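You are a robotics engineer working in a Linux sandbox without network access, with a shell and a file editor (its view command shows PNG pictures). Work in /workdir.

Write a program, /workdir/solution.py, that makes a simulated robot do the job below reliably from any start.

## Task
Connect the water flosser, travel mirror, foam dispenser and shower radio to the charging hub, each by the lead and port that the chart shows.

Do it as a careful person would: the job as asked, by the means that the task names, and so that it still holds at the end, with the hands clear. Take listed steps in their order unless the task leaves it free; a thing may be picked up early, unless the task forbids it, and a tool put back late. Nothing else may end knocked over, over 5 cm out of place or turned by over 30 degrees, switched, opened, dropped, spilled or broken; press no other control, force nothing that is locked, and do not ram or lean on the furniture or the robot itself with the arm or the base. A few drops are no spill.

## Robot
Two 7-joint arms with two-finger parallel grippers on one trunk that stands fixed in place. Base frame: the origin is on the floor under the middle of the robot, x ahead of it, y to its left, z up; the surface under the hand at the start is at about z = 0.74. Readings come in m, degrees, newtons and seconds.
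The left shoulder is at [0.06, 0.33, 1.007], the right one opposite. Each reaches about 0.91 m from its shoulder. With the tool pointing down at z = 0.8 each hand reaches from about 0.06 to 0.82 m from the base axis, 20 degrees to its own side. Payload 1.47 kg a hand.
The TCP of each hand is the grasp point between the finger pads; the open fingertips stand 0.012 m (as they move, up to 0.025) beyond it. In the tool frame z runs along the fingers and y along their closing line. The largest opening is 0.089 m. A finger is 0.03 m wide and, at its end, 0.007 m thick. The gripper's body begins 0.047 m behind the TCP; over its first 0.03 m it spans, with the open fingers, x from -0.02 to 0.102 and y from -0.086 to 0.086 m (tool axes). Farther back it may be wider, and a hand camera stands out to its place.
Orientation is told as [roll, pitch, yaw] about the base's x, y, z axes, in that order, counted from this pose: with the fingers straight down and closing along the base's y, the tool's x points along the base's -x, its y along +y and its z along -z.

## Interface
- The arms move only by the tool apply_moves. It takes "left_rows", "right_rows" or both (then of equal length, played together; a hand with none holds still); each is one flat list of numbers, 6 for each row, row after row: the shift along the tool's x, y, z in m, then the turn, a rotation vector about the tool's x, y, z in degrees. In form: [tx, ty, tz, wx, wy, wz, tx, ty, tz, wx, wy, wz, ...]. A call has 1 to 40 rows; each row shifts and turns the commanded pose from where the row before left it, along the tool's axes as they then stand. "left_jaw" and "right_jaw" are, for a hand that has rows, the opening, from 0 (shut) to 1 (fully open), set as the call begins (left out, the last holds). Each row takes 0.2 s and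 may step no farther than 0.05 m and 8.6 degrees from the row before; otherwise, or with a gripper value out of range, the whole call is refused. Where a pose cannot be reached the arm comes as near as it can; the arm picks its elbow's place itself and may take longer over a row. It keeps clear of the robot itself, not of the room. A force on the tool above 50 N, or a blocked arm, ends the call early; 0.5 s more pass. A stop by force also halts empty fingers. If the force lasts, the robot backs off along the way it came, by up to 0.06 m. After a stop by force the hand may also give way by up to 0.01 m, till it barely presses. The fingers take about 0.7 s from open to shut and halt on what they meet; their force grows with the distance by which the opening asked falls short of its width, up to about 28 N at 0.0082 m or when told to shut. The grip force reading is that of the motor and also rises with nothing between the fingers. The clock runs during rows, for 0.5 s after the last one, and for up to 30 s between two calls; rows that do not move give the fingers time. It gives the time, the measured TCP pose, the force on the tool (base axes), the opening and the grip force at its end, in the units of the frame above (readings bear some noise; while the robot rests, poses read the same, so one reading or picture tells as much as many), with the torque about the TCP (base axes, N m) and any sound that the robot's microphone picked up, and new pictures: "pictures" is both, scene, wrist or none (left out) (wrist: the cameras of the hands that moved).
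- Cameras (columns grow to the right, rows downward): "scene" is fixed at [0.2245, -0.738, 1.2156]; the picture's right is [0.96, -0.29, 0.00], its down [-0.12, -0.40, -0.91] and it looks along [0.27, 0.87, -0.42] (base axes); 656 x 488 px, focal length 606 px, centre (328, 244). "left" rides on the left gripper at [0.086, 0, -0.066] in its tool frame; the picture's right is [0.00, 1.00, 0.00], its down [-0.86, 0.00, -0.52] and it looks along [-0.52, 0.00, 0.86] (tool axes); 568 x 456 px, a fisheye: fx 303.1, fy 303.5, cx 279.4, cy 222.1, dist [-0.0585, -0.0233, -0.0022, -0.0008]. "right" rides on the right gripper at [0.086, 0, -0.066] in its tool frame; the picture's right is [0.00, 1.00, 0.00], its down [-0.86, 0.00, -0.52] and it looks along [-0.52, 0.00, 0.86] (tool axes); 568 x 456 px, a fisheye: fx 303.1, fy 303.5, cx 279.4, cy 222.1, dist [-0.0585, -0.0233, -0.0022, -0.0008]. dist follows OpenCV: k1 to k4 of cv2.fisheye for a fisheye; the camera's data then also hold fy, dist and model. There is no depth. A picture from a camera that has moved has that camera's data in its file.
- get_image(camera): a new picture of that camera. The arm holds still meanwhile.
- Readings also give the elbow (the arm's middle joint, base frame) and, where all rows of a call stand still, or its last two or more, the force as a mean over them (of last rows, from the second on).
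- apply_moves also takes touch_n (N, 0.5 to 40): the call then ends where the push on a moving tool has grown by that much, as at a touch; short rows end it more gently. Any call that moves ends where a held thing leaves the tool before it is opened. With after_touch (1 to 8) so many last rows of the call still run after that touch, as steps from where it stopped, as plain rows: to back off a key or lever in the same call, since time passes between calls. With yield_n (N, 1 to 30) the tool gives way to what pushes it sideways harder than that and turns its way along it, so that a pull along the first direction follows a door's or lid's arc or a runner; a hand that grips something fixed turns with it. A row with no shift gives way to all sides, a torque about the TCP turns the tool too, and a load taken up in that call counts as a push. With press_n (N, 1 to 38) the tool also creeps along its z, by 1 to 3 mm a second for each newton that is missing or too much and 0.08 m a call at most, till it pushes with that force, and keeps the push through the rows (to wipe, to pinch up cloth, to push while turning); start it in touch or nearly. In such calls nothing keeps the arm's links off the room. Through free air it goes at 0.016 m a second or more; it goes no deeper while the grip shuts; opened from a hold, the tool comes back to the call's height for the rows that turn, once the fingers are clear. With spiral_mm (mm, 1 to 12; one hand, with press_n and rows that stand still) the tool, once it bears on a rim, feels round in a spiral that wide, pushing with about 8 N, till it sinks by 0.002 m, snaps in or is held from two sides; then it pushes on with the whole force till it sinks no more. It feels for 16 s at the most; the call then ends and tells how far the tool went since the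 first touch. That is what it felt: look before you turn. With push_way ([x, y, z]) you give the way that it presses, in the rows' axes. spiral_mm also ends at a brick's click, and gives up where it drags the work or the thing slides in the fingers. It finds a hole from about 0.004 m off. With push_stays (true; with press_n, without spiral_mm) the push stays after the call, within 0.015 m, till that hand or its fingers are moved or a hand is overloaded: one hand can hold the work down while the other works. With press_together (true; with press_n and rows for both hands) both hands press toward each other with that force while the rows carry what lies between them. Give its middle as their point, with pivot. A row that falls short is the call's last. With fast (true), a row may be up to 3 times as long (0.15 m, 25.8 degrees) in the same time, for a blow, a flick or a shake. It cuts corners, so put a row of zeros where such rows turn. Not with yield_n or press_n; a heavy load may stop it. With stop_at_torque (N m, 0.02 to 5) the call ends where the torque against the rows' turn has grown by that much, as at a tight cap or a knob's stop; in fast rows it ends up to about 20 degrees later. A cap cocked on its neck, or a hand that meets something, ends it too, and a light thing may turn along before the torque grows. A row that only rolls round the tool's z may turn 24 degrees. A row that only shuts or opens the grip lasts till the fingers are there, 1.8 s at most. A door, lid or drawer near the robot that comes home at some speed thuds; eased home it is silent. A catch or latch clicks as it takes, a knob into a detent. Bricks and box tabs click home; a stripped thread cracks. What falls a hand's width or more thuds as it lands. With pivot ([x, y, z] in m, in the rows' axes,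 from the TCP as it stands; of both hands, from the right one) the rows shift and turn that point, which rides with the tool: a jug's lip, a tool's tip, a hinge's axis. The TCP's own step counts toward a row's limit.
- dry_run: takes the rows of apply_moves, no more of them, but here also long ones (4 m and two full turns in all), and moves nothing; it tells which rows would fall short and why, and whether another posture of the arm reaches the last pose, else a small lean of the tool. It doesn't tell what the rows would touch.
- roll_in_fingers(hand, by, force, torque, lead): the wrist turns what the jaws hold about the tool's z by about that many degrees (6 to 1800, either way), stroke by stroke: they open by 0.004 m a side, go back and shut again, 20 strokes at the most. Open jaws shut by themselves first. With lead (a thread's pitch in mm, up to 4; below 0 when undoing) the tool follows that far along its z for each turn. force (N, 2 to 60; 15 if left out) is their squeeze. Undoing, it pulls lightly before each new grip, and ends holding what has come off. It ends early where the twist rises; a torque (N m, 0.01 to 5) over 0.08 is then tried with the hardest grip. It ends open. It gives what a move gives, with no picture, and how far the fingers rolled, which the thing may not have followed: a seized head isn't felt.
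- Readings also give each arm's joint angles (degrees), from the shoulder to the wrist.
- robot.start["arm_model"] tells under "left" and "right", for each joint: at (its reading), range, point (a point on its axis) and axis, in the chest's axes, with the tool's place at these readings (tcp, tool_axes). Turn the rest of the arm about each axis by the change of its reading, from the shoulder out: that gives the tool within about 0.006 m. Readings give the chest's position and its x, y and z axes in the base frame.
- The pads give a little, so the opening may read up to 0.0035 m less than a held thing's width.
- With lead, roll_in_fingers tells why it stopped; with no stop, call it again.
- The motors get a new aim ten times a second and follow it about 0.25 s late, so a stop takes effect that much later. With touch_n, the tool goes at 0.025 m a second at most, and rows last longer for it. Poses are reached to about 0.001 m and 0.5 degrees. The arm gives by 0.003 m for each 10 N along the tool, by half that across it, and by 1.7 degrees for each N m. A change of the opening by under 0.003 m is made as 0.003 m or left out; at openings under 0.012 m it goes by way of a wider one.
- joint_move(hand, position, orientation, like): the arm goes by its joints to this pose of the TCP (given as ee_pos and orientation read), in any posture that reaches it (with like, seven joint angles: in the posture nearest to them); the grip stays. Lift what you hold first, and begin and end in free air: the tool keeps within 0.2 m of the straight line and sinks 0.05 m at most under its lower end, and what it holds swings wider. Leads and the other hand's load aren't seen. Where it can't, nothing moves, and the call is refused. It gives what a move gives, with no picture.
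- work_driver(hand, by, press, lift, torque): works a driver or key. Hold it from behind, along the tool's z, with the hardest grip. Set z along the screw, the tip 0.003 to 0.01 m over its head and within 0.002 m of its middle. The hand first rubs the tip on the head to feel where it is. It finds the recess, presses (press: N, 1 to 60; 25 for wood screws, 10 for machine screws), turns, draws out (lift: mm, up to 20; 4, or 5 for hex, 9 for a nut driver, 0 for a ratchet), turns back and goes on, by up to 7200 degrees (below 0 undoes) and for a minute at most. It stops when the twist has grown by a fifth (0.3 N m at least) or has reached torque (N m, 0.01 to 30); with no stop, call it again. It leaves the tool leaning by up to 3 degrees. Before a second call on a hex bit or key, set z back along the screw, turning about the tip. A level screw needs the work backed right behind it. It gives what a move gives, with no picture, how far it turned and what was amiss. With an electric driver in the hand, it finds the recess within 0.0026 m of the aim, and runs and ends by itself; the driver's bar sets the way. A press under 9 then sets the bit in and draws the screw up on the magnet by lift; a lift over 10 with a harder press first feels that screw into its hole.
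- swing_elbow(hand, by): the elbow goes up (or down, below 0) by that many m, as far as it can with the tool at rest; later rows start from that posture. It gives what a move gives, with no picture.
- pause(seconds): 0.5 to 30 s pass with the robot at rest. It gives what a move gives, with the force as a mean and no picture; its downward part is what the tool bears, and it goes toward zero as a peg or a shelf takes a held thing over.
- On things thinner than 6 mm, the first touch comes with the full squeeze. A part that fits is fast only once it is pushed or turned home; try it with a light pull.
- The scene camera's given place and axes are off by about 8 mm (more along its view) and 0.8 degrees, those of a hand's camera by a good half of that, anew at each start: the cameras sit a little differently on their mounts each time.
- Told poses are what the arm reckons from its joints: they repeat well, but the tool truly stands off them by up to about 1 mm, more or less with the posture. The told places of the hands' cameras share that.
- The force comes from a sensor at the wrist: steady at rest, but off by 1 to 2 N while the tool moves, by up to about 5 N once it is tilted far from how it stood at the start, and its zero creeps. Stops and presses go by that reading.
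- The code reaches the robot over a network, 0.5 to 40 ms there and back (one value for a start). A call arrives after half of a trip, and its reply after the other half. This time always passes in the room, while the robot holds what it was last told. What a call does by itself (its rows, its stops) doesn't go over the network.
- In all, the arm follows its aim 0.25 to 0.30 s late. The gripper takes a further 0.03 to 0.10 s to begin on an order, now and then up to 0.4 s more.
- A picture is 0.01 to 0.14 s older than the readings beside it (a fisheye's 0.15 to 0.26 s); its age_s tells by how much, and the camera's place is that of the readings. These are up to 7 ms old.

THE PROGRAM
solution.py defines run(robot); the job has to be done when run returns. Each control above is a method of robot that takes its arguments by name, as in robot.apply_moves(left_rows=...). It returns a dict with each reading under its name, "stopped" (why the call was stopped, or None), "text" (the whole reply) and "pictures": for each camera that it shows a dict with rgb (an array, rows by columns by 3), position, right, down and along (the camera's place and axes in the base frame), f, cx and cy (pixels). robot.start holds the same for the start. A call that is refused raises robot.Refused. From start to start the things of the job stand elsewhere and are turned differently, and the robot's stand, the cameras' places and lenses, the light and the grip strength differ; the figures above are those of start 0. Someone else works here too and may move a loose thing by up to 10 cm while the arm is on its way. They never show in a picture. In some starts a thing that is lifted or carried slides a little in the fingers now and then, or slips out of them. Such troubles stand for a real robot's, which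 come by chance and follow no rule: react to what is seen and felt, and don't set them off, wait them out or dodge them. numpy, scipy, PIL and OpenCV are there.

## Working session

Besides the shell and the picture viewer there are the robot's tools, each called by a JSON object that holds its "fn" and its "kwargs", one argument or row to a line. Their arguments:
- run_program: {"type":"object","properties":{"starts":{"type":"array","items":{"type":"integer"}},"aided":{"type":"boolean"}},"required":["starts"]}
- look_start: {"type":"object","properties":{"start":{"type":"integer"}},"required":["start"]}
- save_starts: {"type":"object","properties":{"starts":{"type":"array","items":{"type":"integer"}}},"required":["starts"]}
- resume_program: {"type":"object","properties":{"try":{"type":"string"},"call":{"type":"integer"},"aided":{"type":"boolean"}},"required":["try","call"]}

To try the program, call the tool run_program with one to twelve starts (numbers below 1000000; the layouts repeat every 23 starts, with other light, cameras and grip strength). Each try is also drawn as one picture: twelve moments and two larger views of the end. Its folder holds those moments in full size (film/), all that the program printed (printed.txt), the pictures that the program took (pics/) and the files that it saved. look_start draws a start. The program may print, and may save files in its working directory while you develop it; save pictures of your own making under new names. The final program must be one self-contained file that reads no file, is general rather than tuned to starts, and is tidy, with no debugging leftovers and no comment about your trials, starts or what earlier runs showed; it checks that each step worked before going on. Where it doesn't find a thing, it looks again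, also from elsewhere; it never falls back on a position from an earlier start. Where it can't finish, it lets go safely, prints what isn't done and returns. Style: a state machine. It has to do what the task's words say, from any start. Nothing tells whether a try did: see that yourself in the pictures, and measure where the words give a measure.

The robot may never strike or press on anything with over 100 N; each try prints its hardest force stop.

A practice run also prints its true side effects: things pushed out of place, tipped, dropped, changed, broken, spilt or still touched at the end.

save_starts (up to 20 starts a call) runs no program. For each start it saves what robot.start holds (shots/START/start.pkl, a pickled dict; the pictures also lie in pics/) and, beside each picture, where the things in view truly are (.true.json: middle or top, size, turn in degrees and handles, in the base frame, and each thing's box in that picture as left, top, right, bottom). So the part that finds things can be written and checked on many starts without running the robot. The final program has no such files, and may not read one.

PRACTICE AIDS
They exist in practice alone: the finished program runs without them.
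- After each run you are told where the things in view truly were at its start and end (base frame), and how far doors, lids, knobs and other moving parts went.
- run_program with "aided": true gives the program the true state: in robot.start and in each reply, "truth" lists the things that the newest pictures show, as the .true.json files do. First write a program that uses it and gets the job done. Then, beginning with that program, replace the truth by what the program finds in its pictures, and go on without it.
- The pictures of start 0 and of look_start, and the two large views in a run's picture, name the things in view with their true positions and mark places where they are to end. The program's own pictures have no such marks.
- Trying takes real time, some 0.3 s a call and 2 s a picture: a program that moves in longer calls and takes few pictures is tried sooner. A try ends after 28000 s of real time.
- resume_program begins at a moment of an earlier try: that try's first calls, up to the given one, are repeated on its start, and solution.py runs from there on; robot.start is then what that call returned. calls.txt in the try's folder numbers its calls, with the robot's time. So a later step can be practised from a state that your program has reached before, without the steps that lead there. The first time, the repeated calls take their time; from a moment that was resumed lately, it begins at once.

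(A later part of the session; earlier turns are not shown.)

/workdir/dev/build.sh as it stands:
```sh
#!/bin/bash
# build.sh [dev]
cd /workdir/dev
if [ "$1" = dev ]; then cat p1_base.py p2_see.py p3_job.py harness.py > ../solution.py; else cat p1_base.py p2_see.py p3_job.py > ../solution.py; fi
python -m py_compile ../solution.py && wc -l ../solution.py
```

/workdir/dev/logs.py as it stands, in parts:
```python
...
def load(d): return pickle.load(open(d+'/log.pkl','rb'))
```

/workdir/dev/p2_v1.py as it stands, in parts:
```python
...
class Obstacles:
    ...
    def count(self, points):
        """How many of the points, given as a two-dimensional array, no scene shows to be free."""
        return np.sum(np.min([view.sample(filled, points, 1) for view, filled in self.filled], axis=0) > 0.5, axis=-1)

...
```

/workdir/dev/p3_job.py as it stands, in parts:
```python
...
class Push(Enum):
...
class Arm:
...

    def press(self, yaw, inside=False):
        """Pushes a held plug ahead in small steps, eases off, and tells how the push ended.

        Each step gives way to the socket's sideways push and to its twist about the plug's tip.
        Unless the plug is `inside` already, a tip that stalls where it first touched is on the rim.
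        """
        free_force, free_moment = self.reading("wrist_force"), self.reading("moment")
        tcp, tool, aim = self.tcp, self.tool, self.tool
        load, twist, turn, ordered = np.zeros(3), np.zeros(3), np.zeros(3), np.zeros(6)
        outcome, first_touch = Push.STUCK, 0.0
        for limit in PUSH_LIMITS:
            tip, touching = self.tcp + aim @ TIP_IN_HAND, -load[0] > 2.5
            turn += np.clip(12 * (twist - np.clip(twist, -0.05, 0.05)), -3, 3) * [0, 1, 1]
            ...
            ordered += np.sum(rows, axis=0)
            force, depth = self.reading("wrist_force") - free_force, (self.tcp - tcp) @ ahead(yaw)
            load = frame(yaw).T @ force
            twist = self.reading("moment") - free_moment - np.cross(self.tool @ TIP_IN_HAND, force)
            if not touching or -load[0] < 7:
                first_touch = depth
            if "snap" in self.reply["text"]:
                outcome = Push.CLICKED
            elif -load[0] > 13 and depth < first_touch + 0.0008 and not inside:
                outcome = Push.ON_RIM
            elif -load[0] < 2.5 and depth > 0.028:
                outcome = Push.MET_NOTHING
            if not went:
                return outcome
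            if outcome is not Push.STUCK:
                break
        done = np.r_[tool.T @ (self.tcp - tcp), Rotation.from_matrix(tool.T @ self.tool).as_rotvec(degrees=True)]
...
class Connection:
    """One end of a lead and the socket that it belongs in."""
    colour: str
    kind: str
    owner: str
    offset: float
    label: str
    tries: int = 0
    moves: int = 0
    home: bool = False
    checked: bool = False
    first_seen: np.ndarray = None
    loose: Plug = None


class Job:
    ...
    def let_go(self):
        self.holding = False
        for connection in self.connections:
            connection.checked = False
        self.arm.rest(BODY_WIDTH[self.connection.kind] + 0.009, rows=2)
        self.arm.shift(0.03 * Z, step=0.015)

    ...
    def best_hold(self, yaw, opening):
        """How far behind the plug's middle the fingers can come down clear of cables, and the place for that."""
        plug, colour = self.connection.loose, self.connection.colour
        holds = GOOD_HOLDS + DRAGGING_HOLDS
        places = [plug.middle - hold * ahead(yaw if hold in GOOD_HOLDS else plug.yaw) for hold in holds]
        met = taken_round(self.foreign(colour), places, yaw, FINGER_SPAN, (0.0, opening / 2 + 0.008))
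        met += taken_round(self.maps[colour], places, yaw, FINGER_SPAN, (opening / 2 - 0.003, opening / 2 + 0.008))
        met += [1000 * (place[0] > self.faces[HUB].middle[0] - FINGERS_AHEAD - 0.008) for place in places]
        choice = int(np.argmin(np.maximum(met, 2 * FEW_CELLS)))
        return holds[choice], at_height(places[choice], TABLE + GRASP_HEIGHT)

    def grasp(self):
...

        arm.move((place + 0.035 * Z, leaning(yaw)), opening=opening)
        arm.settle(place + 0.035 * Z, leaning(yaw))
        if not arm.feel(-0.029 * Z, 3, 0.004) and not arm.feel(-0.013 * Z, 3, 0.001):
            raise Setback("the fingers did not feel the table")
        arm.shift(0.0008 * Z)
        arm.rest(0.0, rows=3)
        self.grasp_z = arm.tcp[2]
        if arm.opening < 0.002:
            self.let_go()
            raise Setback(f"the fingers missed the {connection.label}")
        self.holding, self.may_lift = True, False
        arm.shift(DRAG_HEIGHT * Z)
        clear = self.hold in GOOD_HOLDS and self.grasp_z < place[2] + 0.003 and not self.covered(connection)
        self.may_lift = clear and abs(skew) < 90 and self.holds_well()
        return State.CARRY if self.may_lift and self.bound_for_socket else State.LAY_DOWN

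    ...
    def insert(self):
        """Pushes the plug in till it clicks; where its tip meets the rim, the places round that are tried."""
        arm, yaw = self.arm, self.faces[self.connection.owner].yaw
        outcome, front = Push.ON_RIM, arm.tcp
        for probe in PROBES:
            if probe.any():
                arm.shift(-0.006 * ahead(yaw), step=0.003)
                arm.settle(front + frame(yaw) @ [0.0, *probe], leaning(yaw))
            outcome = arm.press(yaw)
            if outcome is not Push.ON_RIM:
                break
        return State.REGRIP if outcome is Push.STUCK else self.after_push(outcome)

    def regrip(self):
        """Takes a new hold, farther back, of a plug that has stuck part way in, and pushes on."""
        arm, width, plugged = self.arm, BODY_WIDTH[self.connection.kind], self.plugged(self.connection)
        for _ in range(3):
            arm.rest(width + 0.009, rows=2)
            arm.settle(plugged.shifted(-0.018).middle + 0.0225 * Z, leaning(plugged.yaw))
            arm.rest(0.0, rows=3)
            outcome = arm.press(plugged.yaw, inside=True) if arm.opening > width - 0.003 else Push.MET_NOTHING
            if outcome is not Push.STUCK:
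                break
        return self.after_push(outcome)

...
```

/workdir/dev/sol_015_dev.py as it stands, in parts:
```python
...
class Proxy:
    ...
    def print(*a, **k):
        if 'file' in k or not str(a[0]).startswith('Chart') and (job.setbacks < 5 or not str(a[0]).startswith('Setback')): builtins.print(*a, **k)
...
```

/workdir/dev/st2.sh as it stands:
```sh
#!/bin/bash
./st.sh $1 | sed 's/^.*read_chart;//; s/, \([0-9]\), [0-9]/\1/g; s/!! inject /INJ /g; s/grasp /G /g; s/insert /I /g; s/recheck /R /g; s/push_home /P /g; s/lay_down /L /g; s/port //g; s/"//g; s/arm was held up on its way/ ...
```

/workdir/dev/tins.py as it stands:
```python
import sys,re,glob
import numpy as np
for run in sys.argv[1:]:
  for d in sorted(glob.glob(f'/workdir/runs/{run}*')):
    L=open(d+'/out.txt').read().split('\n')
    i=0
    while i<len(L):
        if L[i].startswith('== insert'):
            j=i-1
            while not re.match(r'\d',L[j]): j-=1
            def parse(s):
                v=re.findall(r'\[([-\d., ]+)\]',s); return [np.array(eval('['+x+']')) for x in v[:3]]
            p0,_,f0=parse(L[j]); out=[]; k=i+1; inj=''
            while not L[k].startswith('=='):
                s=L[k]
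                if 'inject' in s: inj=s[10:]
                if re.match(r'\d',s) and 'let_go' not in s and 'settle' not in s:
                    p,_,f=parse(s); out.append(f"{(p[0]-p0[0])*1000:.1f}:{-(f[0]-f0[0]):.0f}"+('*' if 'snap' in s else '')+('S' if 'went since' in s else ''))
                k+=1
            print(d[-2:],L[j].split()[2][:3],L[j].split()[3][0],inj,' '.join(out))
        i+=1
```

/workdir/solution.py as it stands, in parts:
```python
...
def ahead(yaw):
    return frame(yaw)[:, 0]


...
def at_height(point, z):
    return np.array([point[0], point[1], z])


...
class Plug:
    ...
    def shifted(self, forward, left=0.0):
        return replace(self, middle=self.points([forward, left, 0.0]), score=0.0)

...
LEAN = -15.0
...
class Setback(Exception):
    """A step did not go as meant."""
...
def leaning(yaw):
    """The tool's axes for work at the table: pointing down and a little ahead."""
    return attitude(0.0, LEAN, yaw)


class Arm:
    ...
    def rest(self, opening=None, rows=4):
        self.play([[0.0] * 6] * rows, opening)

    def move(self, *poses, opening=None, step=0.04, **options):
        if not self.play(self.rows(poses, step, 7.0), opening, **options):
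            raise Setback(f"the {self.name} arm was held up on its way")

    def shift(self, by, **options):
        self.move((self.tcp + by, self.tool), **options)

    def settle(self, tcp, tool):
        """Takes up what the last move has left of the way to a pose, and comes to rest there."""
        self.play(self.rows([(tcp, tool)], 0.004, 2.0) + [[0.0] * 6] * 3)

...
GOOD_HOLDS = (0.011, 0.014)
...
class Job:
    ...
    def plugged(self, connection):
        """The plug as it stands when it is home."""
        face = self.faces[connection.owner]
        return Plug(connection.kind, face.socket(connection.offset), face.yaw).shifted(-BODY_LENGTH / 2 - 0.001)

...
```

```bash
cd /workdir/dev; cat > inject.py <<'EOF'

# ---- fault injection (development only)
PLANS = [[('dz', -0.004), ('dy', 0.004), ('pitch', 10), ('hold', 0.008), ('dy', -0.009), ('drop', 1.0), ('hold', 0.008), ('pitch', -8)],
         [('drop', 1.0), ('dz', -0.008), ('hold', 0.008), ('pitch', 12), ('pitch', -8), ('dz', -0.003), ('dz', 0.009), ('drop', 1.0)],
         [('dy', 0.003), ('drop', 1.0), ('dy', 0.008), ('dz', -0.005), ('pitch', 14), ('dy', 0.012), ('drop', 1.0), ('hold', 0.008)],
         [('hold', 0.010), ('pitch', 8), ('pitch', -10), ('dy', -0.005), ('drop', 0.9), ('hold', 0.007), ('dz', 0.005), ('dy', 0.03)]]
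_carry, _hold, _insert, _grasp = Job.carry, Job.best_hold, Job.insert, Job.grasp
def fault(job):
    if not hasattr(job, 'faults'): job.faults = {}; job.plan_ = list(PLANS[int(job.robot.start['left_ee_pos'][0] * 1e4 + 0.5) % 4])
    if job.connection not in job.faults: job.faults[job.connection] = job.plan_.pop(0)
    return job.faults[job.connection]
def used(job):
    print('!! inject', job.faults[job.connection], file=job.robot.out, flush=True); job.faults[job.connection] = ('', 0)
def best_hold(job, yaw, opening):
    global LEAN
    h, p = _hold(job, yaw, opening)
    if job.bound_for_socket and h in GOOD_HOLDS and fault(job)[0] == 'hold':
        p = p + fault(job)[1] * ahead(yaw); used(job); job.blind = True
    elif job.bound_for_socket and h in GOOD_HOLDS and fault(job)[0] == 'pitch':
        v = fault(job)[1]; LEAN = -15.0 - v; p = p - 0.024 * np.radians(v) * ahead(yaw) + 0.002 * Z; used(job); job.blind = True
    return h, p
def grasp(job):
    global LEAN
    try: return _grasp(job)
    finally: LEAN = -15.0
_well = Job.holds_well
def holds_well(job): return _well(job) or getattr(job, 'blind', False)
def carry(job):
    k, v = fault(job); arm = job.arm
    if k == 'drop':
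        used(job); pl = job.plugged(job.connection); top = at_height(arm.tcp, job.grasp_z + 0.05); end = at_height(pl.shifted(-0.043).middle, top[2])
        arm.move((top, arm.tool), (top + v * (end - top), leaning(arm.yaw * (1 - v))), step=0.005, touch_n=5)
        arm.rest(0.03, 3); arm.shift(0.02 * Z); arm.rest(0.0, 3)
        raise Setback('dropped')
    return _carry(job)
def insert(job):
    k, v = fault(job); arm = job.arm; job.blind = False
    if k in ('dy', 'dz'): used(job); arm.settle(arm.tcp + v * (Y if k == 'dy' else Z), arm.tool)
    return _insert(job)
Job.carry, Job.best_hold, Job.insert, Job.holds_well, Job.grasp = carry, best_hold, insert, holds_well, grasp
EOF
python - <<'EOF'
import pickle
for s in (16,17,18,20,21,22,13,14,15):
    st=pickle.load(open(f'/workdir/shots/{s}/start.pkl','rb')); print(s,int(st['left_ee_pos'][0]*1e4+0.5)%4,end='; ')
EOF
./build.sh dev; cat inject.py >> ../solution.py; cat st.sh
```

```text
16 0; 17 3; 18 2; 20 0; 21 0; 22 0; 13 1; 14 3; 15 1; 1429 ../solution.py
#!/bin/bash
# st.sh run : compact state list
grep -n '^==\|^!!' /workdir/runs/$1*/out.txt | grep -v 'take_stock\|== aim\|== carry' | sed "s/ lead to//g; s/ None//g; s/the //g; s/== //; s/[(')]//g; s/Setback//; s/foam \|travel \|shower \|water //" | cut -c1-70 | tr '\n' ';'; echo
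```

{"fn": "run_program", "kwargs": {
  "starts": [16,17,18,13],
  "aided": true
}}

```text
start 16: the program ran to its end; ended at 1415 s after 1018 calls; force stops 0; side effects: none; picture: runs/020_start16/film.png
truly, at the start (base frame, m): blue lead middle [0.483, 0.108, 0.743]; blue flat plug middle [0.597, 0.057, 0.745], turned -90.0 degrees; blue round plug middle [0.596, 0.161, 0.746], turned -90.0 degrees; red lead middle [0.437, 0.186, 0.744]; red flat plug middle [0.535, 0.11, 0.745], turned -103.0 degrees; red round plug middle [0.559, 0.211, 0.746], turned -103.0 degrees; green lead middle [0.461, -0.115, 0.744]; green flat plug middle [0.563, -0.069, 0.745], turned -80.0 degrees; green round plug middle [0.581, -0.171, 0.746], turned -80.0 degrees; orange lead middle [0.451, -0.288, 0.743]; orange flat plug middle [0.509, -0.178, 0.745], turned -53.0 degrees; orange round plug middle [0.572, -0.26, 0.746], turned -53.0 degrees; travel mirror middle [0.708, 0.154, 0.835], turned -95.0 degrees; foam dispenser middle [0.708, -0.156, 0.815], turned -84.0 degrees; shower radio middle [0.69, -0.318, 0.798], turned -90.0 degrees; water flosser middle [0.708, 0.297, 0.835], turned -89.0 degrees
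truly, at the end (base frame, m): blue lead middle [0.567, 0.154, 0.756]; blue flat plug middle [0.655, 0.012, 0.768], turned -92.0 degrees; blue round plug middle [0.655, 0.296, 0.767], turned -90.0 degrees; red lead middle [0.544, 0.102, 0.752]; red flat plug middle [0.655, 0.048, 0.768], turned -90.0 degrees; red round plug middle [0.655, 0.154, 0.768], turned -90.0 degrees; green lead middle [0.548, -0.082, 0.754]; green flat plug middle [0.655, -0.06, 0.768], turned -90.0 degrees; green round plug middle [0.656, -0.154, 0.768], turned -90.0 degrees; orange lead middle [0.569, -0.171, 0.757]; orange flat plug middle [0.655, -0.025, 0.768], turned -87.0 degrees; orange round plug middle [0.654, -0.318, 0.768], turned -90.0 degrees; shower radio middle [0.72, -0.318, 0.798], turned -90.0 degrees; water flosser middle [0.72, 0.296, 0.835], turned -90.0 degrees; foam dispenser middle [0.72, -0.154, 0.815], turned -90.0 degrees; travel mirror middle [0.72, 0.154, 0.835], turned -90.0 degrees
Setback: the plug of the orange lead to port 3 did not go home
Setback: the plug of the orange lead to the shower radio did not go home
Setback: the plug of the red lead to port 1 did not go home
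Setback: dropped
Done: all four leads are plugged in at both ends.
tries [2, 2, 2, 1, 2, 2, 1, 1] setbacks 4 real 1843

start 17: the program ran to its end; ended at 1401 s after 1005 calls; force stops 0; side effects: none; picture: runs/020_start17/film.png
truly, at the start (base frame, m): blue lead middle [0.425, 0.107, 0.743]; blue flat plug middle [0.508, 0.016, 0.745], turned -113.0 degrees; blue round plug middle [0.55, 0.111, 0.746], turned -111.0 degrees; red lead middle [0.398, 0.228, 0.743]; red flat plug middle [0.519, 0.202, 0.745], turned -78.0 degrees; red round plug middle [0.498, 0.304, 0.746], turned -76.0 degrees; green lead middle [0.437, -0.169, 0.743]; green flat plug middle [0.528, -0.111, 0.745], turned -69.0 degrees; green round plug middle [0.565, -0.208, 0.746], turned -69.0 degrees; orange lead middle [0.346, -0.238, 0.742]; orange flat plug middle [0.47, -0.249, 0.745], turned -120.0 degrees; orange round plug middle [0.418, -0.339, 0.746], turned -120.0 degrees; travel mirror middle [0.664, 0.125, 0.835], turned -92.0 degrees; foam dispenser middle [0.664, -0.211, 0.815], turned -91.0 degrees; water flosser middle [0.648, 0.268, 0.835], turned -84.0 degrees; charging hub middle [0.651, -0.041, 0.763], turned -82.0 degrees
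truly, at the end (base frame, m): blue lead middle [0.518, 0.124, 0.754]; blue flat plug middle [0.605, -0.02, 0.768], turned -93.0 degrees; blue round plug middle [0.606, 0.266, 0.768], turned -88.0 degrees; red lead middle [0.494, 0.067, 0.752]; red flat plug middle [0.605, 0.015, 0.767], turned -90.0 degrees; red round plug middle [0.606, 0.124, 0.768], turned -90.0 degrees; green lead middle [0.497, -0.123, 0.752]; green flat plug middle [0.605, -0.093, 0.767], turned -90.0 degrees; green round plug middle [0.598, -0.211, 0.768], turned -90.0 degrees; orange lead middle [0.519, -0.203, 0.757]; orange flat plug middle [0.605, -0.058, 0.768], turned -86.0 degrees; orange round plug middle [0.606, -0.347, 0.768], turned -90.0 degrees; shower radio middle [0.67, -0.347, 0.798], turned -90.0 degrees; water flosser middle [0.67, 0.267, 0.835], turned -90.0 degrees; foam dispenser middle [0.662, -0.211, 0.815], turned -90.0 degrees; travel mirror middle [0.67, 0.124, 0.835], turned -90.0 degrees
Setback: the plug of the green lead to port 4 did not go home
Setback: the plug of the orange lead to port 3 did not go home
Setback: dropped
Setback: the plug of the red lead to the travel mirror did not go home
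Done: all four leads are plugged in at both ends.
tries [1, 2, 2, 1, 2, 1, 2, 1] setbacks 4 real 1777

start 18: the program ran to its end; ended at 1371 s after 1021 calls; force stops 0; side effects: none; picture: runs/020_start18/film.png
truly, at the start (base frame, m): blue lead middle [0.481, -0.023, 0.743]; blue flat plug middle [0.603, -0.047, 0.745], turned -77.0 degrees; blue round plug middle [0.579, 0.054, 0.746], turned -77.0 degrees; red lead middle [0.487, 0.175, 0.743]; red flat plug middle [0.602, 0.127, 0.745], turned -88.0 degrees; red round plug middle [0.598, 0.231, 0.746], turned -88.0 degrees; green lead middle [0.452, -0.182, 0.743]; green flat plug middle [0.554, -0.111, 0.745], turned -79.0 degrees; green round plug middle [0.573, -0.213, 0.746], turned -79.0 degrees; orange lead middle [0.468, -0.293, 0.743]; orange flat plug middle [0.589, -0.262, 0.745], turned -100.0 degrees; orange round plug middle [0.571, -0.365, 0.746], turned -100.0 degrees; travel mirror middle [0.712, 0.096, 0.835], turned -88.0 degrees; water flosser middle [0.707, 0.26, 0.835], turned -87.0 degrees; foam dispenser middle [0.701, -0.222, 0.815], turned -92.0 degrees
truly, at the end (base frame, m): blue lead middle [0.57, 0.111, 0.757]; blue flat plug middle [0.655, -0.036, 0.768], turned -92.0 degrees; blue round plug middle [0.655, 0.259, 0.768], turned -90.0 degrees; red lead middle [0.543, 0.052, 0.753]; red flat plug middle [0.654, 0.0, 0.768], turned -93.0 degrees; red round plug middle [0.656, 0.094, 0.768], turned -90.0 degrees; green lead middle [0.544, -0.176, 0.75]; green flat plug middle [0.655, -0.109, 0.767], turned -88.0 degrees; green round plug middle [0.655, -0.222, 0.768], turned -90.0 degrees; orange lead middle [0.551, -0.228, 0.753]; orange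 flat plug middle [0.634, -0.08, 0.746], turned -64.0 degrees; orange round plug middle [0.656, -0.352, 0.768], turned -90.0 degrees; shower radio middle [0.72, -0.352, 0.798], turned -90.0 degrees; water flosser middle [0.72, 0.259, 0.835], turned -90.0 degrees; foam dispenser middle [0.72, -0.221, 0.815], turned -90.0 degrees
Setback: dropped
Setback: the plug of the green lead to port 4 did not go home
Setback: the plug of the orange lead to port 3 did not go home
Setback: the fingers missed the orange lead to port 3
Setback: the fingers missed the orange lead to port 3
Not done: orange lead to port 3.
tries [1, 2, 2, 2, 8, 1, 2, 1] setbacks 12 real 1607

start 13: the program ran to its end; ended at 1369 s after 986 calls; force stops 0; side effects: none; picture: runs/020_start13/film.png
truly, at the start (base frame, m): blue lead middle [0.505, 0.017, 0.744]; blue flat plug middle [0.623, -0.024, 0.745], turned -85.0 degrees; blue round plug middle [0.612, 0.079, 0.746], turned -84.0 degrees; red lead middle [0.488, 0.16, 0.743]; red flat plug middle [0.613, 0.157, 0.745], turned -67.0 degrees; red round plug middle [0.572, 0.253, 0.746], turned -67.0 degrees; green lead middle [0.527, -0.018, 0.743]; green flat plug middle [0.646, 0.02, 0.745], turned -97.0 degrees; green round plug middle [0.632, -0.084, 0.746], turned -97.0 degrees; orange lead middle [0.551, -0.396, 0.743]; orange flat plug middle [0.652, -0.323, 0.745], turned -79.0 degrees; orange round plug middle [0.673, -0.425, 0.746], turned -79.0 degrees; foam dispenser middle [0.757, -0.196, 0.815], turned -91.0 degrees
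truly, at the end (base frame, m): blue lead middle [0.636, 0.107, 0.76]; blue flat plug middle [0.705, -0.036, 0.768], turned -89.0 degrees; blue round plug middle [0.704, 0.274, 0.768], turned -90.0 degrees; red lead middle [0.593, 0.057, 0.754]; red flat plug middle [0.705, 0.001, 0.768], turned -91.0 degrees; red round plug middle [0.705, 0.112, 0.767], turned -90.0 degrees; green lead middle [0.622, -0.097, 0.755]; green flat plug middle [0.705, -0.106, 0.768], turned -93.0 degrees; green round plug middle [0.706, -0.196, 0.768], turned -90.0 degrees; orange lead middle [0.612, -0.207, 0.754]; orange flat plug middle [0.705, -0.073, 0.768], turned -86.0 degrees; orange round plug middle [0.704, -0.342, 0.768], turned -92.0 degrees; shower radio middle [0.77, -0.342, 0.798], turned -90.0 degrees; water flosser middle [0.77, 0.275, 0.835], turned -90.0 degrees; foam dispenser middle [0.77, -0.196, 0.815], turned -90.0 degrees
Setback: dropped
Setback: the plug of the green lead to the foam dispenser did not go home
Setback: the plug of the orange lead to the shower radio did not go home
Setback: the plug of the blue lead to port 2 did not go home
Setback: dropped
Done: all four leads are plugged in at both ends.
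tries [1, 1, 2, 2, 1, 2, 2, 2] setbacks 5 real 1824
```

```bash
cd /workdir/dev; for s in 16 17 18 13; do echo "--$s"; ./st2.sh 020_start$s 1800; done
```

```text
--16
39:seat;53:seat;68:seat;83:seat;98:seat;129:G orange 30;140:L orange 30, 11, low;161:G green 41;179:I green 41;180:INJ dz, -0.004;220:G green dispenser1;238:I green dispenser1;239:INJ dy, 0.004;272:G orange 31;276:INJ pitch, 10;292:I orange 31;345:regrip orange 31;350:!! plug of orange 3 did not go home;351:L orange 31, 11, lift;368:G orange 32;386:I orange 32;420:G orange radio1;424:INJ hold, 0.008;439:I orange radio1;552:!! plug of orange radio did not go home;553:L orange radio1, 11, lift;579:G orange radio2;597:I orange radio2;619:G blue 20;632:L blue 20, 11, lift;649:G blue flosser0;662:L blue flosser0, 11, lift;681:G red 11;699:I red 11;700:INJ dy, -0.009;773:!! plug of red 1 did not go home;774:L red 11, 11, lift;793:G red 12;811:I red 12;840:G red mirror1;854:INJ drop, 1.0;859:!! dropped;860:L red mirror1, 11, lift;880:G red mirror2;898:I red mirror2;927:G blue 21;931:INJ hold, 0.008;939:L blue 21, 11, low;958:G blue 22;976:I blue 22;1005:G blue flosser1;1009:INJ pitch, -8;1025:I blue flosser1;1051:regrip blue flosser1;1087:finish green dispenser1;
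--17
45:seat;59:seat;74:seat;89:seat;104:seat;137:G green 41;141:INJ hold, 0.01;156:I green 41;264:!! plug of green 4 did not go home;265:L green 41, 11, lift;286:G green 42;304:I green 42;332:G green dispenser1;336:INJ pitch, 8;351:I green dispenser1;395:G orange 31;399:INJ pitch, -10;415:I orange 31;496:!! plug of orange 3 did not go home;497:L orange 31, 11, lift;520:G orange 32;538:I orange 32;575:G orange radio1;594:I orange radio1;595:INJ dy, -0.005;648:G red 10;661:L red 10, 11, lift;680:G blue 21;694:INJ drop, 0.9;699:!! dropped;700:L blue 21, 11, lift;717:G blue 22;735:I blue 22;762:G blue flosser1;766:INJ hold, 0.007;782:I blue flosser1;808:regrip blue flosser1;835:G red 11;854:I red 11;855:INJ dz, 0.005;907:G red mirror1;926:I red mirror1;927:INJ dy, 0.03;1009:!! plug of red mirror did not go home;1010:L red mirror1, 11, lift;1032:G red mirror2;1050:I red mirror2;1073:finish green dispenser1;
--18
39:seat;53:seat;68:seat;83:seat;98:seat;129:G red 11;148:I red 11;149:INJ dy, 0.003;181:G red mirror1;195:INJ drop, 1.0;200:!! dropped;201:L red mirror1, 11, lift;218:G red mirror2;236:I red mirror2;266:G green 41;284:I green 41;285:INJ dy, 0.008;365:!! plug of green 4 did not go home;366:L green 41, 11, lift;390:G green 42;408:I green 42;437:G green dispenser1;455:I green dispenser1;456:INJ dz, -0.005;495:G orange 31;499:INJ pitch, 14;515:I orange 31;563:regrip orange 31;568:!! plug of orange 3 did not go home;569:L orange 31, 11, lift;586:G orange 32;597:!! fingers missed orange 3;612:G orange 33;623:!! fingers missed orange 3;638:G orange 34;649:!! fingers missed orange 3;664:G blue 21;682:I blue 21;683:INJ dy, 0.012;766:!! plug of blue 2 did not go home;767:L blue 21, 11, lift;786:G blue 22;804:I blue 22;832:G blue flosser1;846:INJ drop, 1.0;852:!! dropped;853:L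 blue flosser1, 11, lift;875:G blue flosser2;893:I blue flosser2;927:G orange radio1;931:INJ hold, 0.008;946:I orange radio1;972:regrip orange radio1;999:G orange 35;1010:!! fingers missed orange 3;1027:G orange 36;1038:!! fingers missed orange 3;1055:G orange 37;1066:!! fingers missed orange 3;1083:G orange 38;1094:!! fingers missed orange 3;1104:finish green dispenser1;
--13
39:seat;53:seat;68:seat;83:seat;98:seat;123:G green dispenser0;136:L green dispenser0, 11, lift;157:G green 41;171:INJ drop, 1.0;176:!! dropped;177:L green 41, 11, lift;199:G green 42;217:I green 42;244:G green dispenser1;262:I green dispenser1;263:INJ dz, -0.008;344:!! plug of green dispenser did not go home;345:L green dispenser1, 11, lift;366:G green dispenser2;384:I green dispenser2;413:G orange 31;417:INJ hold, 0.008;433:I orange 31;459:regrip orange 31;493:G orange radio1;497:INJ pitch, 12;512:I orange radio1;538:regrip orange radio1;543:!! plug of orange radio did not go home;544:L orange radio1, 11, lift;565:G orange radio2;583:I orange radio2;605:G blue 20;618:L blue 20, 11, lift;641:G red 11;645:INJ pitch, -8;661:I red 11;704:regrip red 11;739:G red mirror1;758:I red mirror1;759:INJ dz, -0.003;787:G blue 21;805:I blue 21;806:INJ dz, 0.009;887:!! plug of blue 2 did not go home;888:L blue 21, 11, lift;907:G blue 22;925:I blue 22;957:G blue flosser1;971:INJ drop, 1.0;977:!! dropped;978:L blue flosser1, 11, lift;1000:G blue flosser2;1018:I blue flosser2;1045:R blue flosser2;1063:finish green dispenser2;
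```

```bash
cd /workdir/dev; sed -n '569,597p' ../runs/020_start18/out.txt | cut -c1-200; python tins.py 020 | grep -v '^.\{9\} [0-9 .:-]*\*' | cut -c1-520 | head -24
```

```text
== lay_down ('orange lead to port 3', 1, 0, 11, 'lift')
740.1 lay_down.let_go.rest orange flat r [0.6114, -0.0724, 0.7903] [-0.1, -14.8, 0.0] F [0.5, 0.0, -0.5] w 0.0261  
741.4 lay_down.let_go.shift.move orange flat r [0.6112, -0.0725, 0.8208] [-0.1, -14.8, 0.1] F [0.6, 0.2, -0.4] w 0.0261  
== take_stock ('orange lead to port 3', 1, 0)
743.1 take_stock.look_over_table.park orange flat r [0.5304, -0.0723, 0.9596] [-0.1, -14.9, 0.1] F [0.8, 0.1, -0.4] w 0.0261  
745.5 take_stock.look_over_table.park.take_posture orange flat r [0.4598, -0.4204, 1.0] [-0.1, -15.0, 0.0] F [0.8, -0.2, -0.3] w 0.0261  
747.2 take_stock.look_over_table.move orange flat l [0.5502, 0.2203, 0.9395] [0.1, 0.0, 0.2] F [-0.5, 0.9, -0.7] w 0.0888  
748.6 take_stock.look_over_table.rest orange flat l [0.5488, 0.2198, 0.9396] [0.0, -0.2, 0.0] F [-0.6, 0.3, -0.7] w 0.0888  
   PIC 60 take_stock.look_over_table orange flat left ([0.643, -0.076, 0.745], 14.0, 90)
751.1 take_stock.look_over_table.move orange flat r [0.55, -0.2205, 0.9404] [-0.2, 0.0, -0.2] F [-0.1, 0.3, 0.2] w 0.0888  
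752.4 take_stock.look_over_table.rest orange flat r [0.55, -0.2205, 0.9404] [-0.2, 0.0, -0.2] F [-0.2, 0.3, 0.2] w 0.0888  
   PIC 61 take_stock.look_over_table orange flat right ([0.643, -0.076, 0.745], 14.0, 90)
755.0 take_stock.choose_arm.park.take_posture orange flat l [0.4597, 0.4198, 0.9997] [-0.2, -15.0, 0.1] F [-0.8, 0.4, -0.8] w 0.0888  
== aim ('orange lead to port 3', 2, 0)
757.1 aim.measure_seated.measure.travel.move orange flat r [0.6192, -0.0721, 0.844] [0.1, -15.0, 0.0] F [0.7, 0.0, -0.3] w 0.0528  
759.2 aim.measure_seated.measure.rest orange flat r [0.6195, -0.0713, 0.8439] [0.1, -15.0, 0.0] F [0.8, -0.1, -0.6] w 0.0528  
   PIC 62 aim.measure_seated.measure orange flat right ([0.643, -0.076, 0.745], 14.0, 90)
== grasp ('orange lead to port 3', 2, 0)
761.0 grasp.grasp.travel.move orange flat r [0.6344, -0.0775, 0.8298] [0.2, -15.2, 14.3] F [0.8, -0.1, -0.4] w 0.0281  
762.4 grasp.grasp.rest orange flat r [0.6345, -0.0779, 0.8298] [0.2, -15.3, 14.3] F [0.7, -0.2, -0.5] w 0.0281  
   PIC 63 grasp.grasp orange flat right ([0.643, -0.076, 0.745], 14.0, 90)
763.5 grasp.grasp.move orange flat r [0.6327, -0.0776, 0.8039] [0.1, -14.6, 13.8] F [0.8, -0.3, -0.7] w 0.0281  
764.9 grasp.grasp.settle orange flat r [0.6326, -0.0775, 0.8039] [-0.2, -15.0, 13.4] F [0.9, -0.2, -0.4] w 0.0281  
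766.7 grasp.grasp.feel orange flat r [0.633, -0.0771, 0.7887] [-0.2, -15.0, 13.4] F [0.7, -0.1, -0.4] w 0.0281 stopped in row 6 (right hand): the force on the tool changed by as much as was asked; the
767.4 grasp.grasp.shift.move orange flat r [0.6331, -0.0771, 0.7899] [-0.2, -15.0, 13.4] F [0.9, -0.1, -0.4] w 0.0281  
768.9 grasp.grasp.rest orange flat r [0.6331, -0.0771, 0.7899] [-0.2, -15.0, 13.4] F [0.8, 0.0, -0.6] w 0.0  
770.1 grasp.grasp.let_go.rest orange flat r [0.6331, -0.0771, 0.7899] [-0.2, -15.0, 13.4] F [0.8, -0.2, -0.5] w 0.0261  
771.2 grasp.grasp.let_go.shift.move orange flat r [0.633, -0.0777, 0.8194] [-0.2, -15.0, 13.4] F [0.6, -0.2, -0.6] w 0.0261  
!! Setback('the fingers missed the orange lead to port 3')
13 gre r ('dz', -0.008) 2.4:-0 4.9:-0 8.5:-0 9.5:5 9.6:11 9.4:19 9.4:0 3.7:-0 2.3:-0 5.3:-0 7.9:-0 9.3:4 9.3:11 9.4:19 9.4:0 4.3:-0 1.7:-0 4.6:-0 8.0:-0 9.2:4 9.4:11 9.3:19 9.2:0 3.0:-0 3.1:-0 6.0:-0 8.5:0 9.4:5 9.4:11 9.2:18 9.0:0 3.4:-0 2.5:-0 5.4:0 8.2:-0 9.3:5 9.5:14 8.8:-0 3.2:-0 2.5:-0 5.5:-0 8.6:0 9.6:4 9.5:11 9.5:16 9.4:-0 3.2:0 2.5:-0 5.6:-0 8.3:0 9.4:5 9.5:11 9.6:19 9.6:2 4.5:-0 2.3:-0 5.5:0 8.5:0 9.5:5 9.3:12 9.4:19 9.5:2 3.9:-0 2.6:-0 5.2:-0 8.3:-0 9.7:4 9.7:12 9.6:19 9.4:2 -15.6:-0
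13 ora f  2.7:0 5.6:-0 8.6:-0 12.0:-0 14.6:-0 16.6:4 17.5:8 18.8:10 20.7:14 20.8:21 20.7:21 20.7:18 20.8:25 20.8:25 20.8:23 20.7:24 20.8:22 20.7:21 20.7:29 20.8:30 20.5:27 20.8:33 20.7:34 20.5:34 20.3:1
13 ora r  2.8:0 5.6:-0 8.6:-0 9.9:4 10.4:10 11.0:18 12.4:24 14.0:21 16.6:17 22.6:13 26.9:12 27.3:19 27.3:28 27.3:28 27.1:27 26.9:25 27.0:25 27.0:25 27.0:25 27.1:24 27.6:32 27.2:30 27.5:38 26.8:37 26.5:2
13 red f  2.9:-0 5.7:-0 8.5:-0 8.8:6 8.9:11 8.5:18 8.4:-0 2.4:-0 3.1:0 5.8:0 8.8:1 8.9:6 9.2:14 9.1:2 3.0:0 3.2:0 5.9:0 8.5:0 9.4:6 11.2:9 11.0:14 11.0:21 10.9:17 11.2:25 10.5:24 10.5:20 10.5:27 10.5:24 10.5:26 10.6:24 10.6:24 10.5:24 10.6:21 10.6:31 10.6:26 10.7:27 10.8:34 10.3:32 10.4:31 10.4:4
13 red r ('dz', -0.003) 3.2:-0 5.7:-0 8.7:-0 10.8:4 12.5:6 13.5:10 14.7:16 15.9:17 18.4:19* 18.4:1
13 blu f ('dz', 0.009) 3.4:0 6.2:-0 9.1:-0 10.2:5 10.1:12 10.2:18 10.1:0 4.4:-0 3.4:0 6.2:-0 9.4:0 10.1:4 10.4:11 10.2:16 10.1:0 4.9:0 2.8:-0 5.7:0 8.8:0 10.1:4 10.0:9 9.9:15 10.0:0 4.4:-0 3.3:-0 6.2:-0 9.8:0 10.0:4 10.0:11 9.9:16 9.9:0 4.5:-0 2.9:-0 6.0:0 8.9:0 10.4:4 10.3:9 10.2:16 10.1:-0 3.8:0 4.1:-0 6.7:0 10.0:0 10.1:7 10.0:15 9.9:0 4.3:-0 2.7:0 6.3:0 9.1:0 10.1:4 10.2:10 10.2:16 10.1:-0 4.4:0 3.5:-0 6.4:-0 9.4:0 10.2:4 10.4:11 10.3:16 10.3:-0 4.3:-0 3.4:-0 6.4:-0 9.3:-0 10.3:6 10.4:12 10.2:18 10.2:0 -14.5:-0
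16 gre f ('dz', -0.004) 2.7:-0 6.0:-0 8.5:-0 9.7:4 9.8:10 9.7:17 9.7:0 3.9:-0 2.7:-0 5.9:-0 8.4:-0 11.4:2 12.4:5 14.0:10 16.7:9 18.7:11* 18.7:0
16 gre r ('dy', 0.004) 3.3:0 5.7:-0 9.6:0 11.1:3 13.3:6 14.4:11 15.0:15 16.3:18 20.0:15* 20.0:3
16 ora f  3.2:-0 6.3:0 8.5:0 8.7:6 9.0:12 9.1:15 9.0:0 3.0:-0 2.9:-0 5.8:-0 8.9:-0 9.3:4 9.2:11 9.3:16 9.3:0 3.8:0 3.1:-0 6.1:0 8.4:-0 8.9:6 8.7:12 9.3:17 8.9:0 2.8:-0 3.2:0 6.2:0 8.4:0 9.2:5 9.3:10 10.0:15 10.9:21 12.1:18 16.8:18 22.5:16 25.0:21 24.8:21 24.6:17 24.4:24 24.0:23 24.0:22 23.9:21 23.6:21 24.0:28 23.3:25 23.6:26 23.5:32 23.4:38 23.3:37 23.0:3
16 ora r  2.2:0 5.1:-0 8.2:-0 11.5:0 15.0:0 17.9:-0 19.8:2 21.4:6 22.2:13 22.3:18 22.3:25 22.2:24 22.2:24 22.2:23 22.2:22 22.1:22 21.9:1 17.0:-3 1.4:-0 4.5:-0 8.1:-0 10.8:0 13.0:2 16.1:3 18.2:5 18.5:10 18.5:18 18.3:-0 12.4:0 3.2:-0 6.2:-0 9.7:-0 12.5:-0 15.1:-0 18.4:-0 18.9:7 18.9:12 18.9:20 18.8:0 12.6:-0 3.3:-0 5.7:-0 8.8:-0 12.3:0 14.7:-0 18.4:-0 18.6:5 18.6:12 18.5:19 18.6:-0 12.9:-0 2.8:-0 6.1:-0 8.9:-0 11.7:-0 14.6:-0 17.3:0 18.1:4 18.0:12 18.2:20 17.4:-0 12.3:-0 2.6:-0 6.1:-0 8.3:-0 11.3:-0 14.8:-0 18.2:-0 1
16 red f ('dy', -0.009) 2.0:0 5.8:0 7.4:3 7.5:8 7.4:14 7.5:1 1.5:-0 2.4:0 5.9:1 7.4:3 7.4:9 7.6:16 7.5:1 1.3:0 2.5:0 5.5:0 7.5:3 7.2:9 7.4:14 7.4:1 1.9:0 2.6:0 5.4:0 7.4:3 7.4:8 7.6:15 7.5:1 2.2:0 2.1:1 5.0:1 7.3:3 7.0:9 7.1:14 7.0:1 1.2:0 2.5:1 4.6:1 7.3:2 7.8:8 7.7:16 7.4:2 1.5:1 2.9:0 6.3:0 7.4:4 7.5:8 7.6:15 7.6:1 1.7:0 2.2:0 5.2:0 7.5:3 7.4:10 7.6:15 7.6:1 2.3:0 2.2:0 5.5:1 7.4:3 7.6:9 7.5:14 7.5:3 -17.4:0
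16 blu r  3.4:-0 6.0:-0 9.5:-1 11.0:2 12.4:5 13.4:10 13.7:17 13.9:24 14.0:22 14.2:22 14.2:22 14.1:21 14.2:22 14.2:21 14.3:20 14.3:21 14.3:21 14.4:20 14.6:26 14.6:25 14.7:25 15.3:33 15.3:31 16.5:36 16.6:2
17 gre f  3.1:0 5.9:0 9.3:0 11.8:0 15.5:0 17.8:-0 19.8:3 20.4:7 20.5:14 20.5:0 15.2:0 2.4:0 6.1:0 8.8:-0 11.5:0 15.2:0 17.0:3 18.7:6 18.7:12 18.7:16 18.7:1 12.2:-0 3.2:0 5.7:0 9.5:0 11.8:-0 15.1:-0 18.2:-0 18.7:4 19.0:11 18.9:17 19.0:0 12.4:0 3.6:0 6.1:0 9.0:-0 12.2:-0 15.6:0 18.2:-0 18.6:4 18.8:10 18.6:16 18.6:0 13.5:-0 2.5:-0 6.3:0 8.4:0 11.6:0 15.0:0 17.5:0 18.6:4 18.8:10 18.6:14 18.5:0 12.0:-0 3.1:-0 6.1:0 9.1:0 12.3:0 15.0:0 18.4:0 18.7:4 18.9:11 18.7:14 18.7:0 12.9:-0 3.0:-0 6.2:0 9.3:1 11.4:0 15.0:0 17.8:0 1
17 ora f  3.5:0 6.1:-0 8.5:1 8.6:7 8.8:13 8.9:2 3.1:0 3.1:-0 5.8:-0 8.7:1 8.8:7 8.9:14 9.0:0 2.7:-0 2.7:-0 5.4:-0 8.6:1 10.4:4 11.6:7 11.6:14 11.6:19 11.1:23 11.0:1 5.4:-0 2.8:-0 5.4:-0 9.0:0 9.0:4 9.2:10 9.1:17 9.1:0 3.5:-0 2.9:-0 5.9:-0 8.6:-0 9.0:4 9.2:10 9.1:15 9.1:2 3.5:-0 3.2:-0 6.1:-0 8.9:0 9.1:7 9.1:11 8.8:16 8.7:-0 2.9:-0 2.9:-0 5.6:-0 8.9:0 8.9:5 9.1:9 8.8:16 8.7:0 3.1:-0 3.2:-0 5.7:-0 8.4:-0 9.0:5 9.0:10 9.0:16 9.0:0 3.0:-0 2.6:0 6.1:-0 8.7:-0 9.1:7 9.0:10 9.0:17 9.0:-0 -16.3:-0
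17 ora r ('dy', -0.005) 3.3:0 5.3:0 9.0:-0 9.6:6 9.6:11 9.5:19 9.5:3 4.7:0 2.1:-0 5.0:-0 8.4:0 9.6:4 9.5:10 9.6:16 9.5:0 3.3:-0 2.8:-0 6.1:0 8.9:-0 9.5:4 9.7:8 9.7:16 9.6:-0 3.5:-0 1.9:-0 5.3:-0 7.8:0 10.8:2 12.6:4 14.1:7 16.5:10 18.8:12* 18.8:-1
17 blu r  2.9:-0 5.9:-0 9.1:-0 11.7:-0 15.0:1 16.7:4 18.1:7 19.1:12 20.0:15 20.5:20 22.8:21 22.9:21 22.7:20 23.1:25 22.8:24 22.7:23 22.7:23 22.7:26 22.8:23 22.9:30 22.9:30 22.8:28 22.9:35 22.5:36 22.3:4
17 red f ('dz', 0.005) 3.7:0 6.4:-0 8.8:2 8.9:8 9.1:14 9.2:1 3.2:0 3.2:-0 6.7:0 8.8:3 8.8:6 8.8:13 8.8:1 2.8:-0 3.9:0 6.5:-0 9.5:0 11.1:4 11.5:7 13.2:10 16.2:10 18.1:13* 18.2:3
17 red r ('dy', 0.03) 3.3:-0 5.9:-0 8.9:-0 9.6:3 10.0:10 10.0:15 10.1:0 4.2:-0 2.8:0 5.6:1 8.3:0 10.1:4 9.9:9 9.9:15 9.8:-0 3.8:0 3.6:-0 6.5:-0 9.3:0 9.8:4 10.0:10 9.9:17 9.9:0 4.4:-0 2.8:0 5.9:0 8.5:0 9.7:4 9.9:10 10.0:14 10.0:3 4.0:0 3.6:0 6.8:-0 9.6:0 9.6:7 9.7:12 9.5:15 9.4:0 3.5:-0 3.4:0 6.3:-0 9.5:0 9.8:5 9.8:10 9.8:16 9.6:0 3.1:0 3.4:-0 6.0:0 9.5:0 9.4:6 9.5:12 9.3:18 9.2:-0 3.1:-0 2.2:-0 5.7:0 8.5:-0 9.5:3 9.6:9 9.6:15 9.7:-0 3.5:-0 3.0:0 6.3:-0 9.3:-0 9.6:3 9.8:9 10.0:15 10.0:-0 -15.4:-0
18 red f ('dy', 0.003) 3.3:0 6.3:-0 7.7:3 9.3:4 10.2:7 12.1:11 15.4:8* 15.4:1
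18 gre f ('dy', 0.008) 3.3:-0 5.4:-0 8.6:0 8.9:7 9.1:12 9.1:16 9.0:0 3.4:-0 2.3:-0 5.6:-0 8.3:-0 9.1:6 9.1:11 9.3:17 9.4:2 3.9:-0 2.8:0 5.9:-0 8.8:-0 8.9:6 9.0:12 9.1:17 9.1:3 4.0:-0 2.1:-0 5.1:-0 8.2:-0 9.0:5 9.2:11 9.1:16 9.1:0 3.4:-0 2.9:-0 5.7:-0 8.5:-0 9.3:5 9.2:11 9.0:19 9.1:-0 3.1:-0 2.5:0 6.1:-0 8.8:0 9.1:6 9.2:12 9.1:17 9.0:0 3.0:-0 3.1:0 6.3:-0 9.3:1 9.3:7 9.4:13 9.4:1 3.4:-0 2.7:0 5.5:-0 9.0:0 9.1:6 9.1:13 9.0:1 2.6:-0 3.0:0 5.7:-0 9.3:0 9.2:4 9.4:11 9.4:18 9.3:0 -15.9:-0
18 gre r ('dz', -0.005) 2.6:-0 5.9:-0 8.6:0 8.9:6 9.2:11 9.2:18 9.1:1 2.5:-0 3.6:0 6.6:-0 9.4:2 10.8:5 12.1:9 13.0:12 14.2:17 17.4:15* 17.5:0
18 ora f  3.2:0 6.3:0 9.3:0 10.5:5 10.6:10 10.8:14 10.8:1 5.9:-0 2.6:-0 5.5:0 8.1:0 10.9:1 10.9:6 11.1:12 13.7:14 22.6:5 22.9:10 23.2:15 22.9:1 17.0:0 2.9:0 6.1:0 8.7:-0 11.9:0 14.9:0 17.5:-0 19.4:3 20.6:7 22.3:12 22.9:17 23.0:23 22.7:23 22.7:20 22.6:20 22.3:20 22.3:19 22.3:25 22.3:25 22.3:24 22.3:23 22.2:29 23.0:28 22.6:36 21.9:32 21.7:1
18 blu f ('dy', 0.012) 2.7:0 5.4:0 8.4:0 8.7:6 8.7:12 8.6:16 8.7:2 2.7:-0 2.7:-0 5.5:-0 8.4:-0 8.9:6 8.9:11 8.9:16 8.8:0 3.5:0 1.5:-0 4.2:-0 7.1:0 8.5:3 8.7:10 8.8:15 8.7:0 3.0:-0 1.3:2 4.2:1 7.1:1 8.5:4 8.4:10 8.4:15 8.3:-0 2.1:-1 1.8:-0 4.9:-0 8.2:-0 8.3:4 8.4:10 8.5:16 8.3:0 2.7:-0 2.1:-0 5.1:0 7.9:0 8.5:4 8.3:9 8.2:16 8.1:1 2.2:-0 1.9:-0 5.0:-0 8.1:-0 8.3:6 8.4:10 8.8:15 8.7:0 3.1:-0 2.0:-0 4.9:-0 7.7:-0 8.9:3 9.0:9 8.8:13 8.9:19 9.0:1 3.3:-0 0.8:0 4.8:-0 7.4:1 8.9:5 9.1:12 8.9:17 8.7:1 -16.7:-0
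18 ora r  3.5:-0 6.1:-0 9.1:0 12.6:-0 15.7:0 18.2:-0 20.2:3 22.0:8 22.3:12 22.7:17 23.1:25 23.0:24 23.1:23 23.1:22 22.8:24 22.9:22 22.7:21 22.8:22 22.8:28 22.8:28 22.7:28 22.9:36 22.9:34 22.9:34 22.9:4
```

```bash
cd /workdir; grep -c "left the tool" runs/01[1345]*/out.txt 2>/dev/null | grep -v ':0'; grep -h -o "Setback('[a-z ]*" runs/01[345]*/out.txt | sed -E 's/(red|blue|green|orange).*//' | sort | uniq -c; grep -n "left the tool" runs/01[345]*/out.txt | cut -c1-200; grep -n "shifted in\|not where it was" runs/01[345]*/out.txt | cut -c1-140
```

```text
runs/013_start23/out.txt:1
runs/013_start42/out.txt:1
      2 Setback('no plug that is still needed is in sight
      1 Setback('the charging hub is not where it was
      1 Setback('the fingers missed the 
      2 Setback('the left arm was held up on its way
      1 Setback('the plug of the 
      2 Setback('the water flosser is not where it was
runs/013_start23/out.txt:539:706.6 push_home.ease_off.press_step green flat r [0.5708, -0.0132, 0.7898] [0.2, -15.1, -0.3] F [-2.0, 1.1, 0.5] w 0.0073 stopped in row 4 (right hand): the held thing lef
runs/013_start42/out.txt:672:849.5 push_home.ease_off.press_step green flat l [0.6204, 0.0589, 0.7909] [0.1, -15.0, 0.1] F [-2.2, -0.4, 0.0] w 0.0075 stopped in row 4 (left hand): the held thing left 
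runs/013_start23/out.txt:617:!! Setback('the water flosser is not where it was')
runs/013_start32/out.txt:470:!! Setback('the plug of the red lead to the travel mirror has shifted in the fingers')
runs/013_start32/out.txt:577:!! Setback('the water flosser is not where it was')
runs/013_start42/out.txt:733:!! Setback('the charging hub is not where it was')
```

```bash
cd /workdir/dev; python - <<'EOF'
s=open('p3_job.py').read()
def rep(a,b,n=1):
    global s
    assert s.count(a)>=1,a
    s=s.replace(a,b) if n==0 else s.replace(a,b,n)
rep('def press(self, yaw, inside=False):','def press(self, yaw, rim_within):')
rep('''        Unless the plug is `inside` already, a tip that stalls where it first touched is on the rim.''','''        A plug that stalls where it first touches, and within `rim_within` of the start, is on the rim.''')
rep('''depth < first_touch + 0.0008 and not inside:''','''depth < min(first_touch + 0.0008, rim_within):''')
rep('''outcome = arm.press(yaw)''','''outcome = arm.press(yaw, rim_within=0.016)''')
rep('''            outcome = arm.press(plugged.yaw, inside=True) if arm.opening > width - 0.003 else Push.MET_NOTHING
''','''            outcome = arm.press(plugged.yaw, rim_within=-np.inf) if arm.opening > width - 0.003 else Push.MET_NOTHING
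''')
rep('''    loose: Plug = None
''','''    loose: Plug = None
    missed_holds: tuple = ()
''')
rep('''        choice = int(np.argmin(''','''        met += [100 * sum(abs(hold - missed) < 0.012 for missed in self.connection.missed_holds) for hold in holds]
        choice = int(np.argmin(''')
rep('''        if arm.opening < 0.002:
            self.let_go()
''','''        if arm.opening < 0.002:
            connection.missed_holds += (self.hold,)
            self.let_go()
''')
rep('''        self.holding, self.may_lift = True, False
''','''        self.holding, self.may_lift, connection.missed_holds = True, False, ()
''')
open('p3_job.py','w').write(s)
s=open('inject.py').read()
i=s.index('PLANS'); j=s.index('_carry, _hold')
s=s[:i]+'''PLANS = [[('face', (0, 0.06)), ('plug', (0.03, 0.04)), ('face', (0, -0.03)), ('hold', 0.008), ('drop', 1.1), ('face', (-0.05, 0.08)), ('late', (0, 0.07)), ('drop', 0.8)],
         [('plug', (0.0, 0.012)), ('face', (0, -0.09)), ('drop', 1.1), ('face', (-0.04, 0.0)), ('drop', 1.1), ('hold', 0.009), ('face', (0, 0.07)), ('plug', (-0.05, 0.0))],
         [('drop', 1.1), ('late', (-0.05, 0.0)), ('hold', 0.01), ('face', (-0.02, 0.02)), ('drop', 1.1), ('plug', (0.02, -0.08)), ('drop', 1.1), ('face', (0, 0.1))],
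         [('face', (-0.03, -0.05)), ('drop', 1.1), ('drop', 1.1), ('late', (0, -0.04)), ('face', (0, 0.036)), ('hold', 0.007), ('drop', 1.1), ('plug', (0, 0.1))]]
'''+s[j:]
s=s.replace('''def grasp(job):
    global LEAN
''','''_aim = Job.aim
def aim(job):
    k, v = fault(job)
    if k == 'face': used(job); job.faces[job.connection.owner].middle[:2] += v
    if k == 'plug': used(job); job.connection.loose.middle[:2] += v
    r = _aim(job)
    if k == 'late': used(job); job.faces[job.connection.owner].middle[:2] += v
    return r
Job.aim = aim
def grasp(job):
    global LEAN
''').replace("top + v * (end - top), leaning(arm.yaw * (1 - v))","top + min(v, 1) * (end - top) - 0.026 * Z * (v > 1), leaning(arm.yaw * (1 - min(v, 1)))")
open('inject.py','w').write(s)
EOF
./build.sh dev; cat inject.py >> ../solution.py; python - <<'EOF'
import pickle
for s in range(32):
    st=pickle.load(open(f'/workdir/shots/{s}/start.pkl','rb')); print(s,int(st['left_ee_pos'][0]*1e4+0.5)%4,end='; ')
EOF
```

```text
1432 ../solution.py
0 2; 1 0; 2 3; 3 3; 4 0; 5 2; 6 0; 7 1; 8 1; 9 3; 10 2; 11 1; 12 1; 13 1; 14 3; 15 1; 16 0; 17 3; 18 2; 19 1; 20 0; 21 0; 22 0; 23 1; 24 0; 25 2; 26 2; 27 1; 28 1; 29 0; 30 3; 31 1; 
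```

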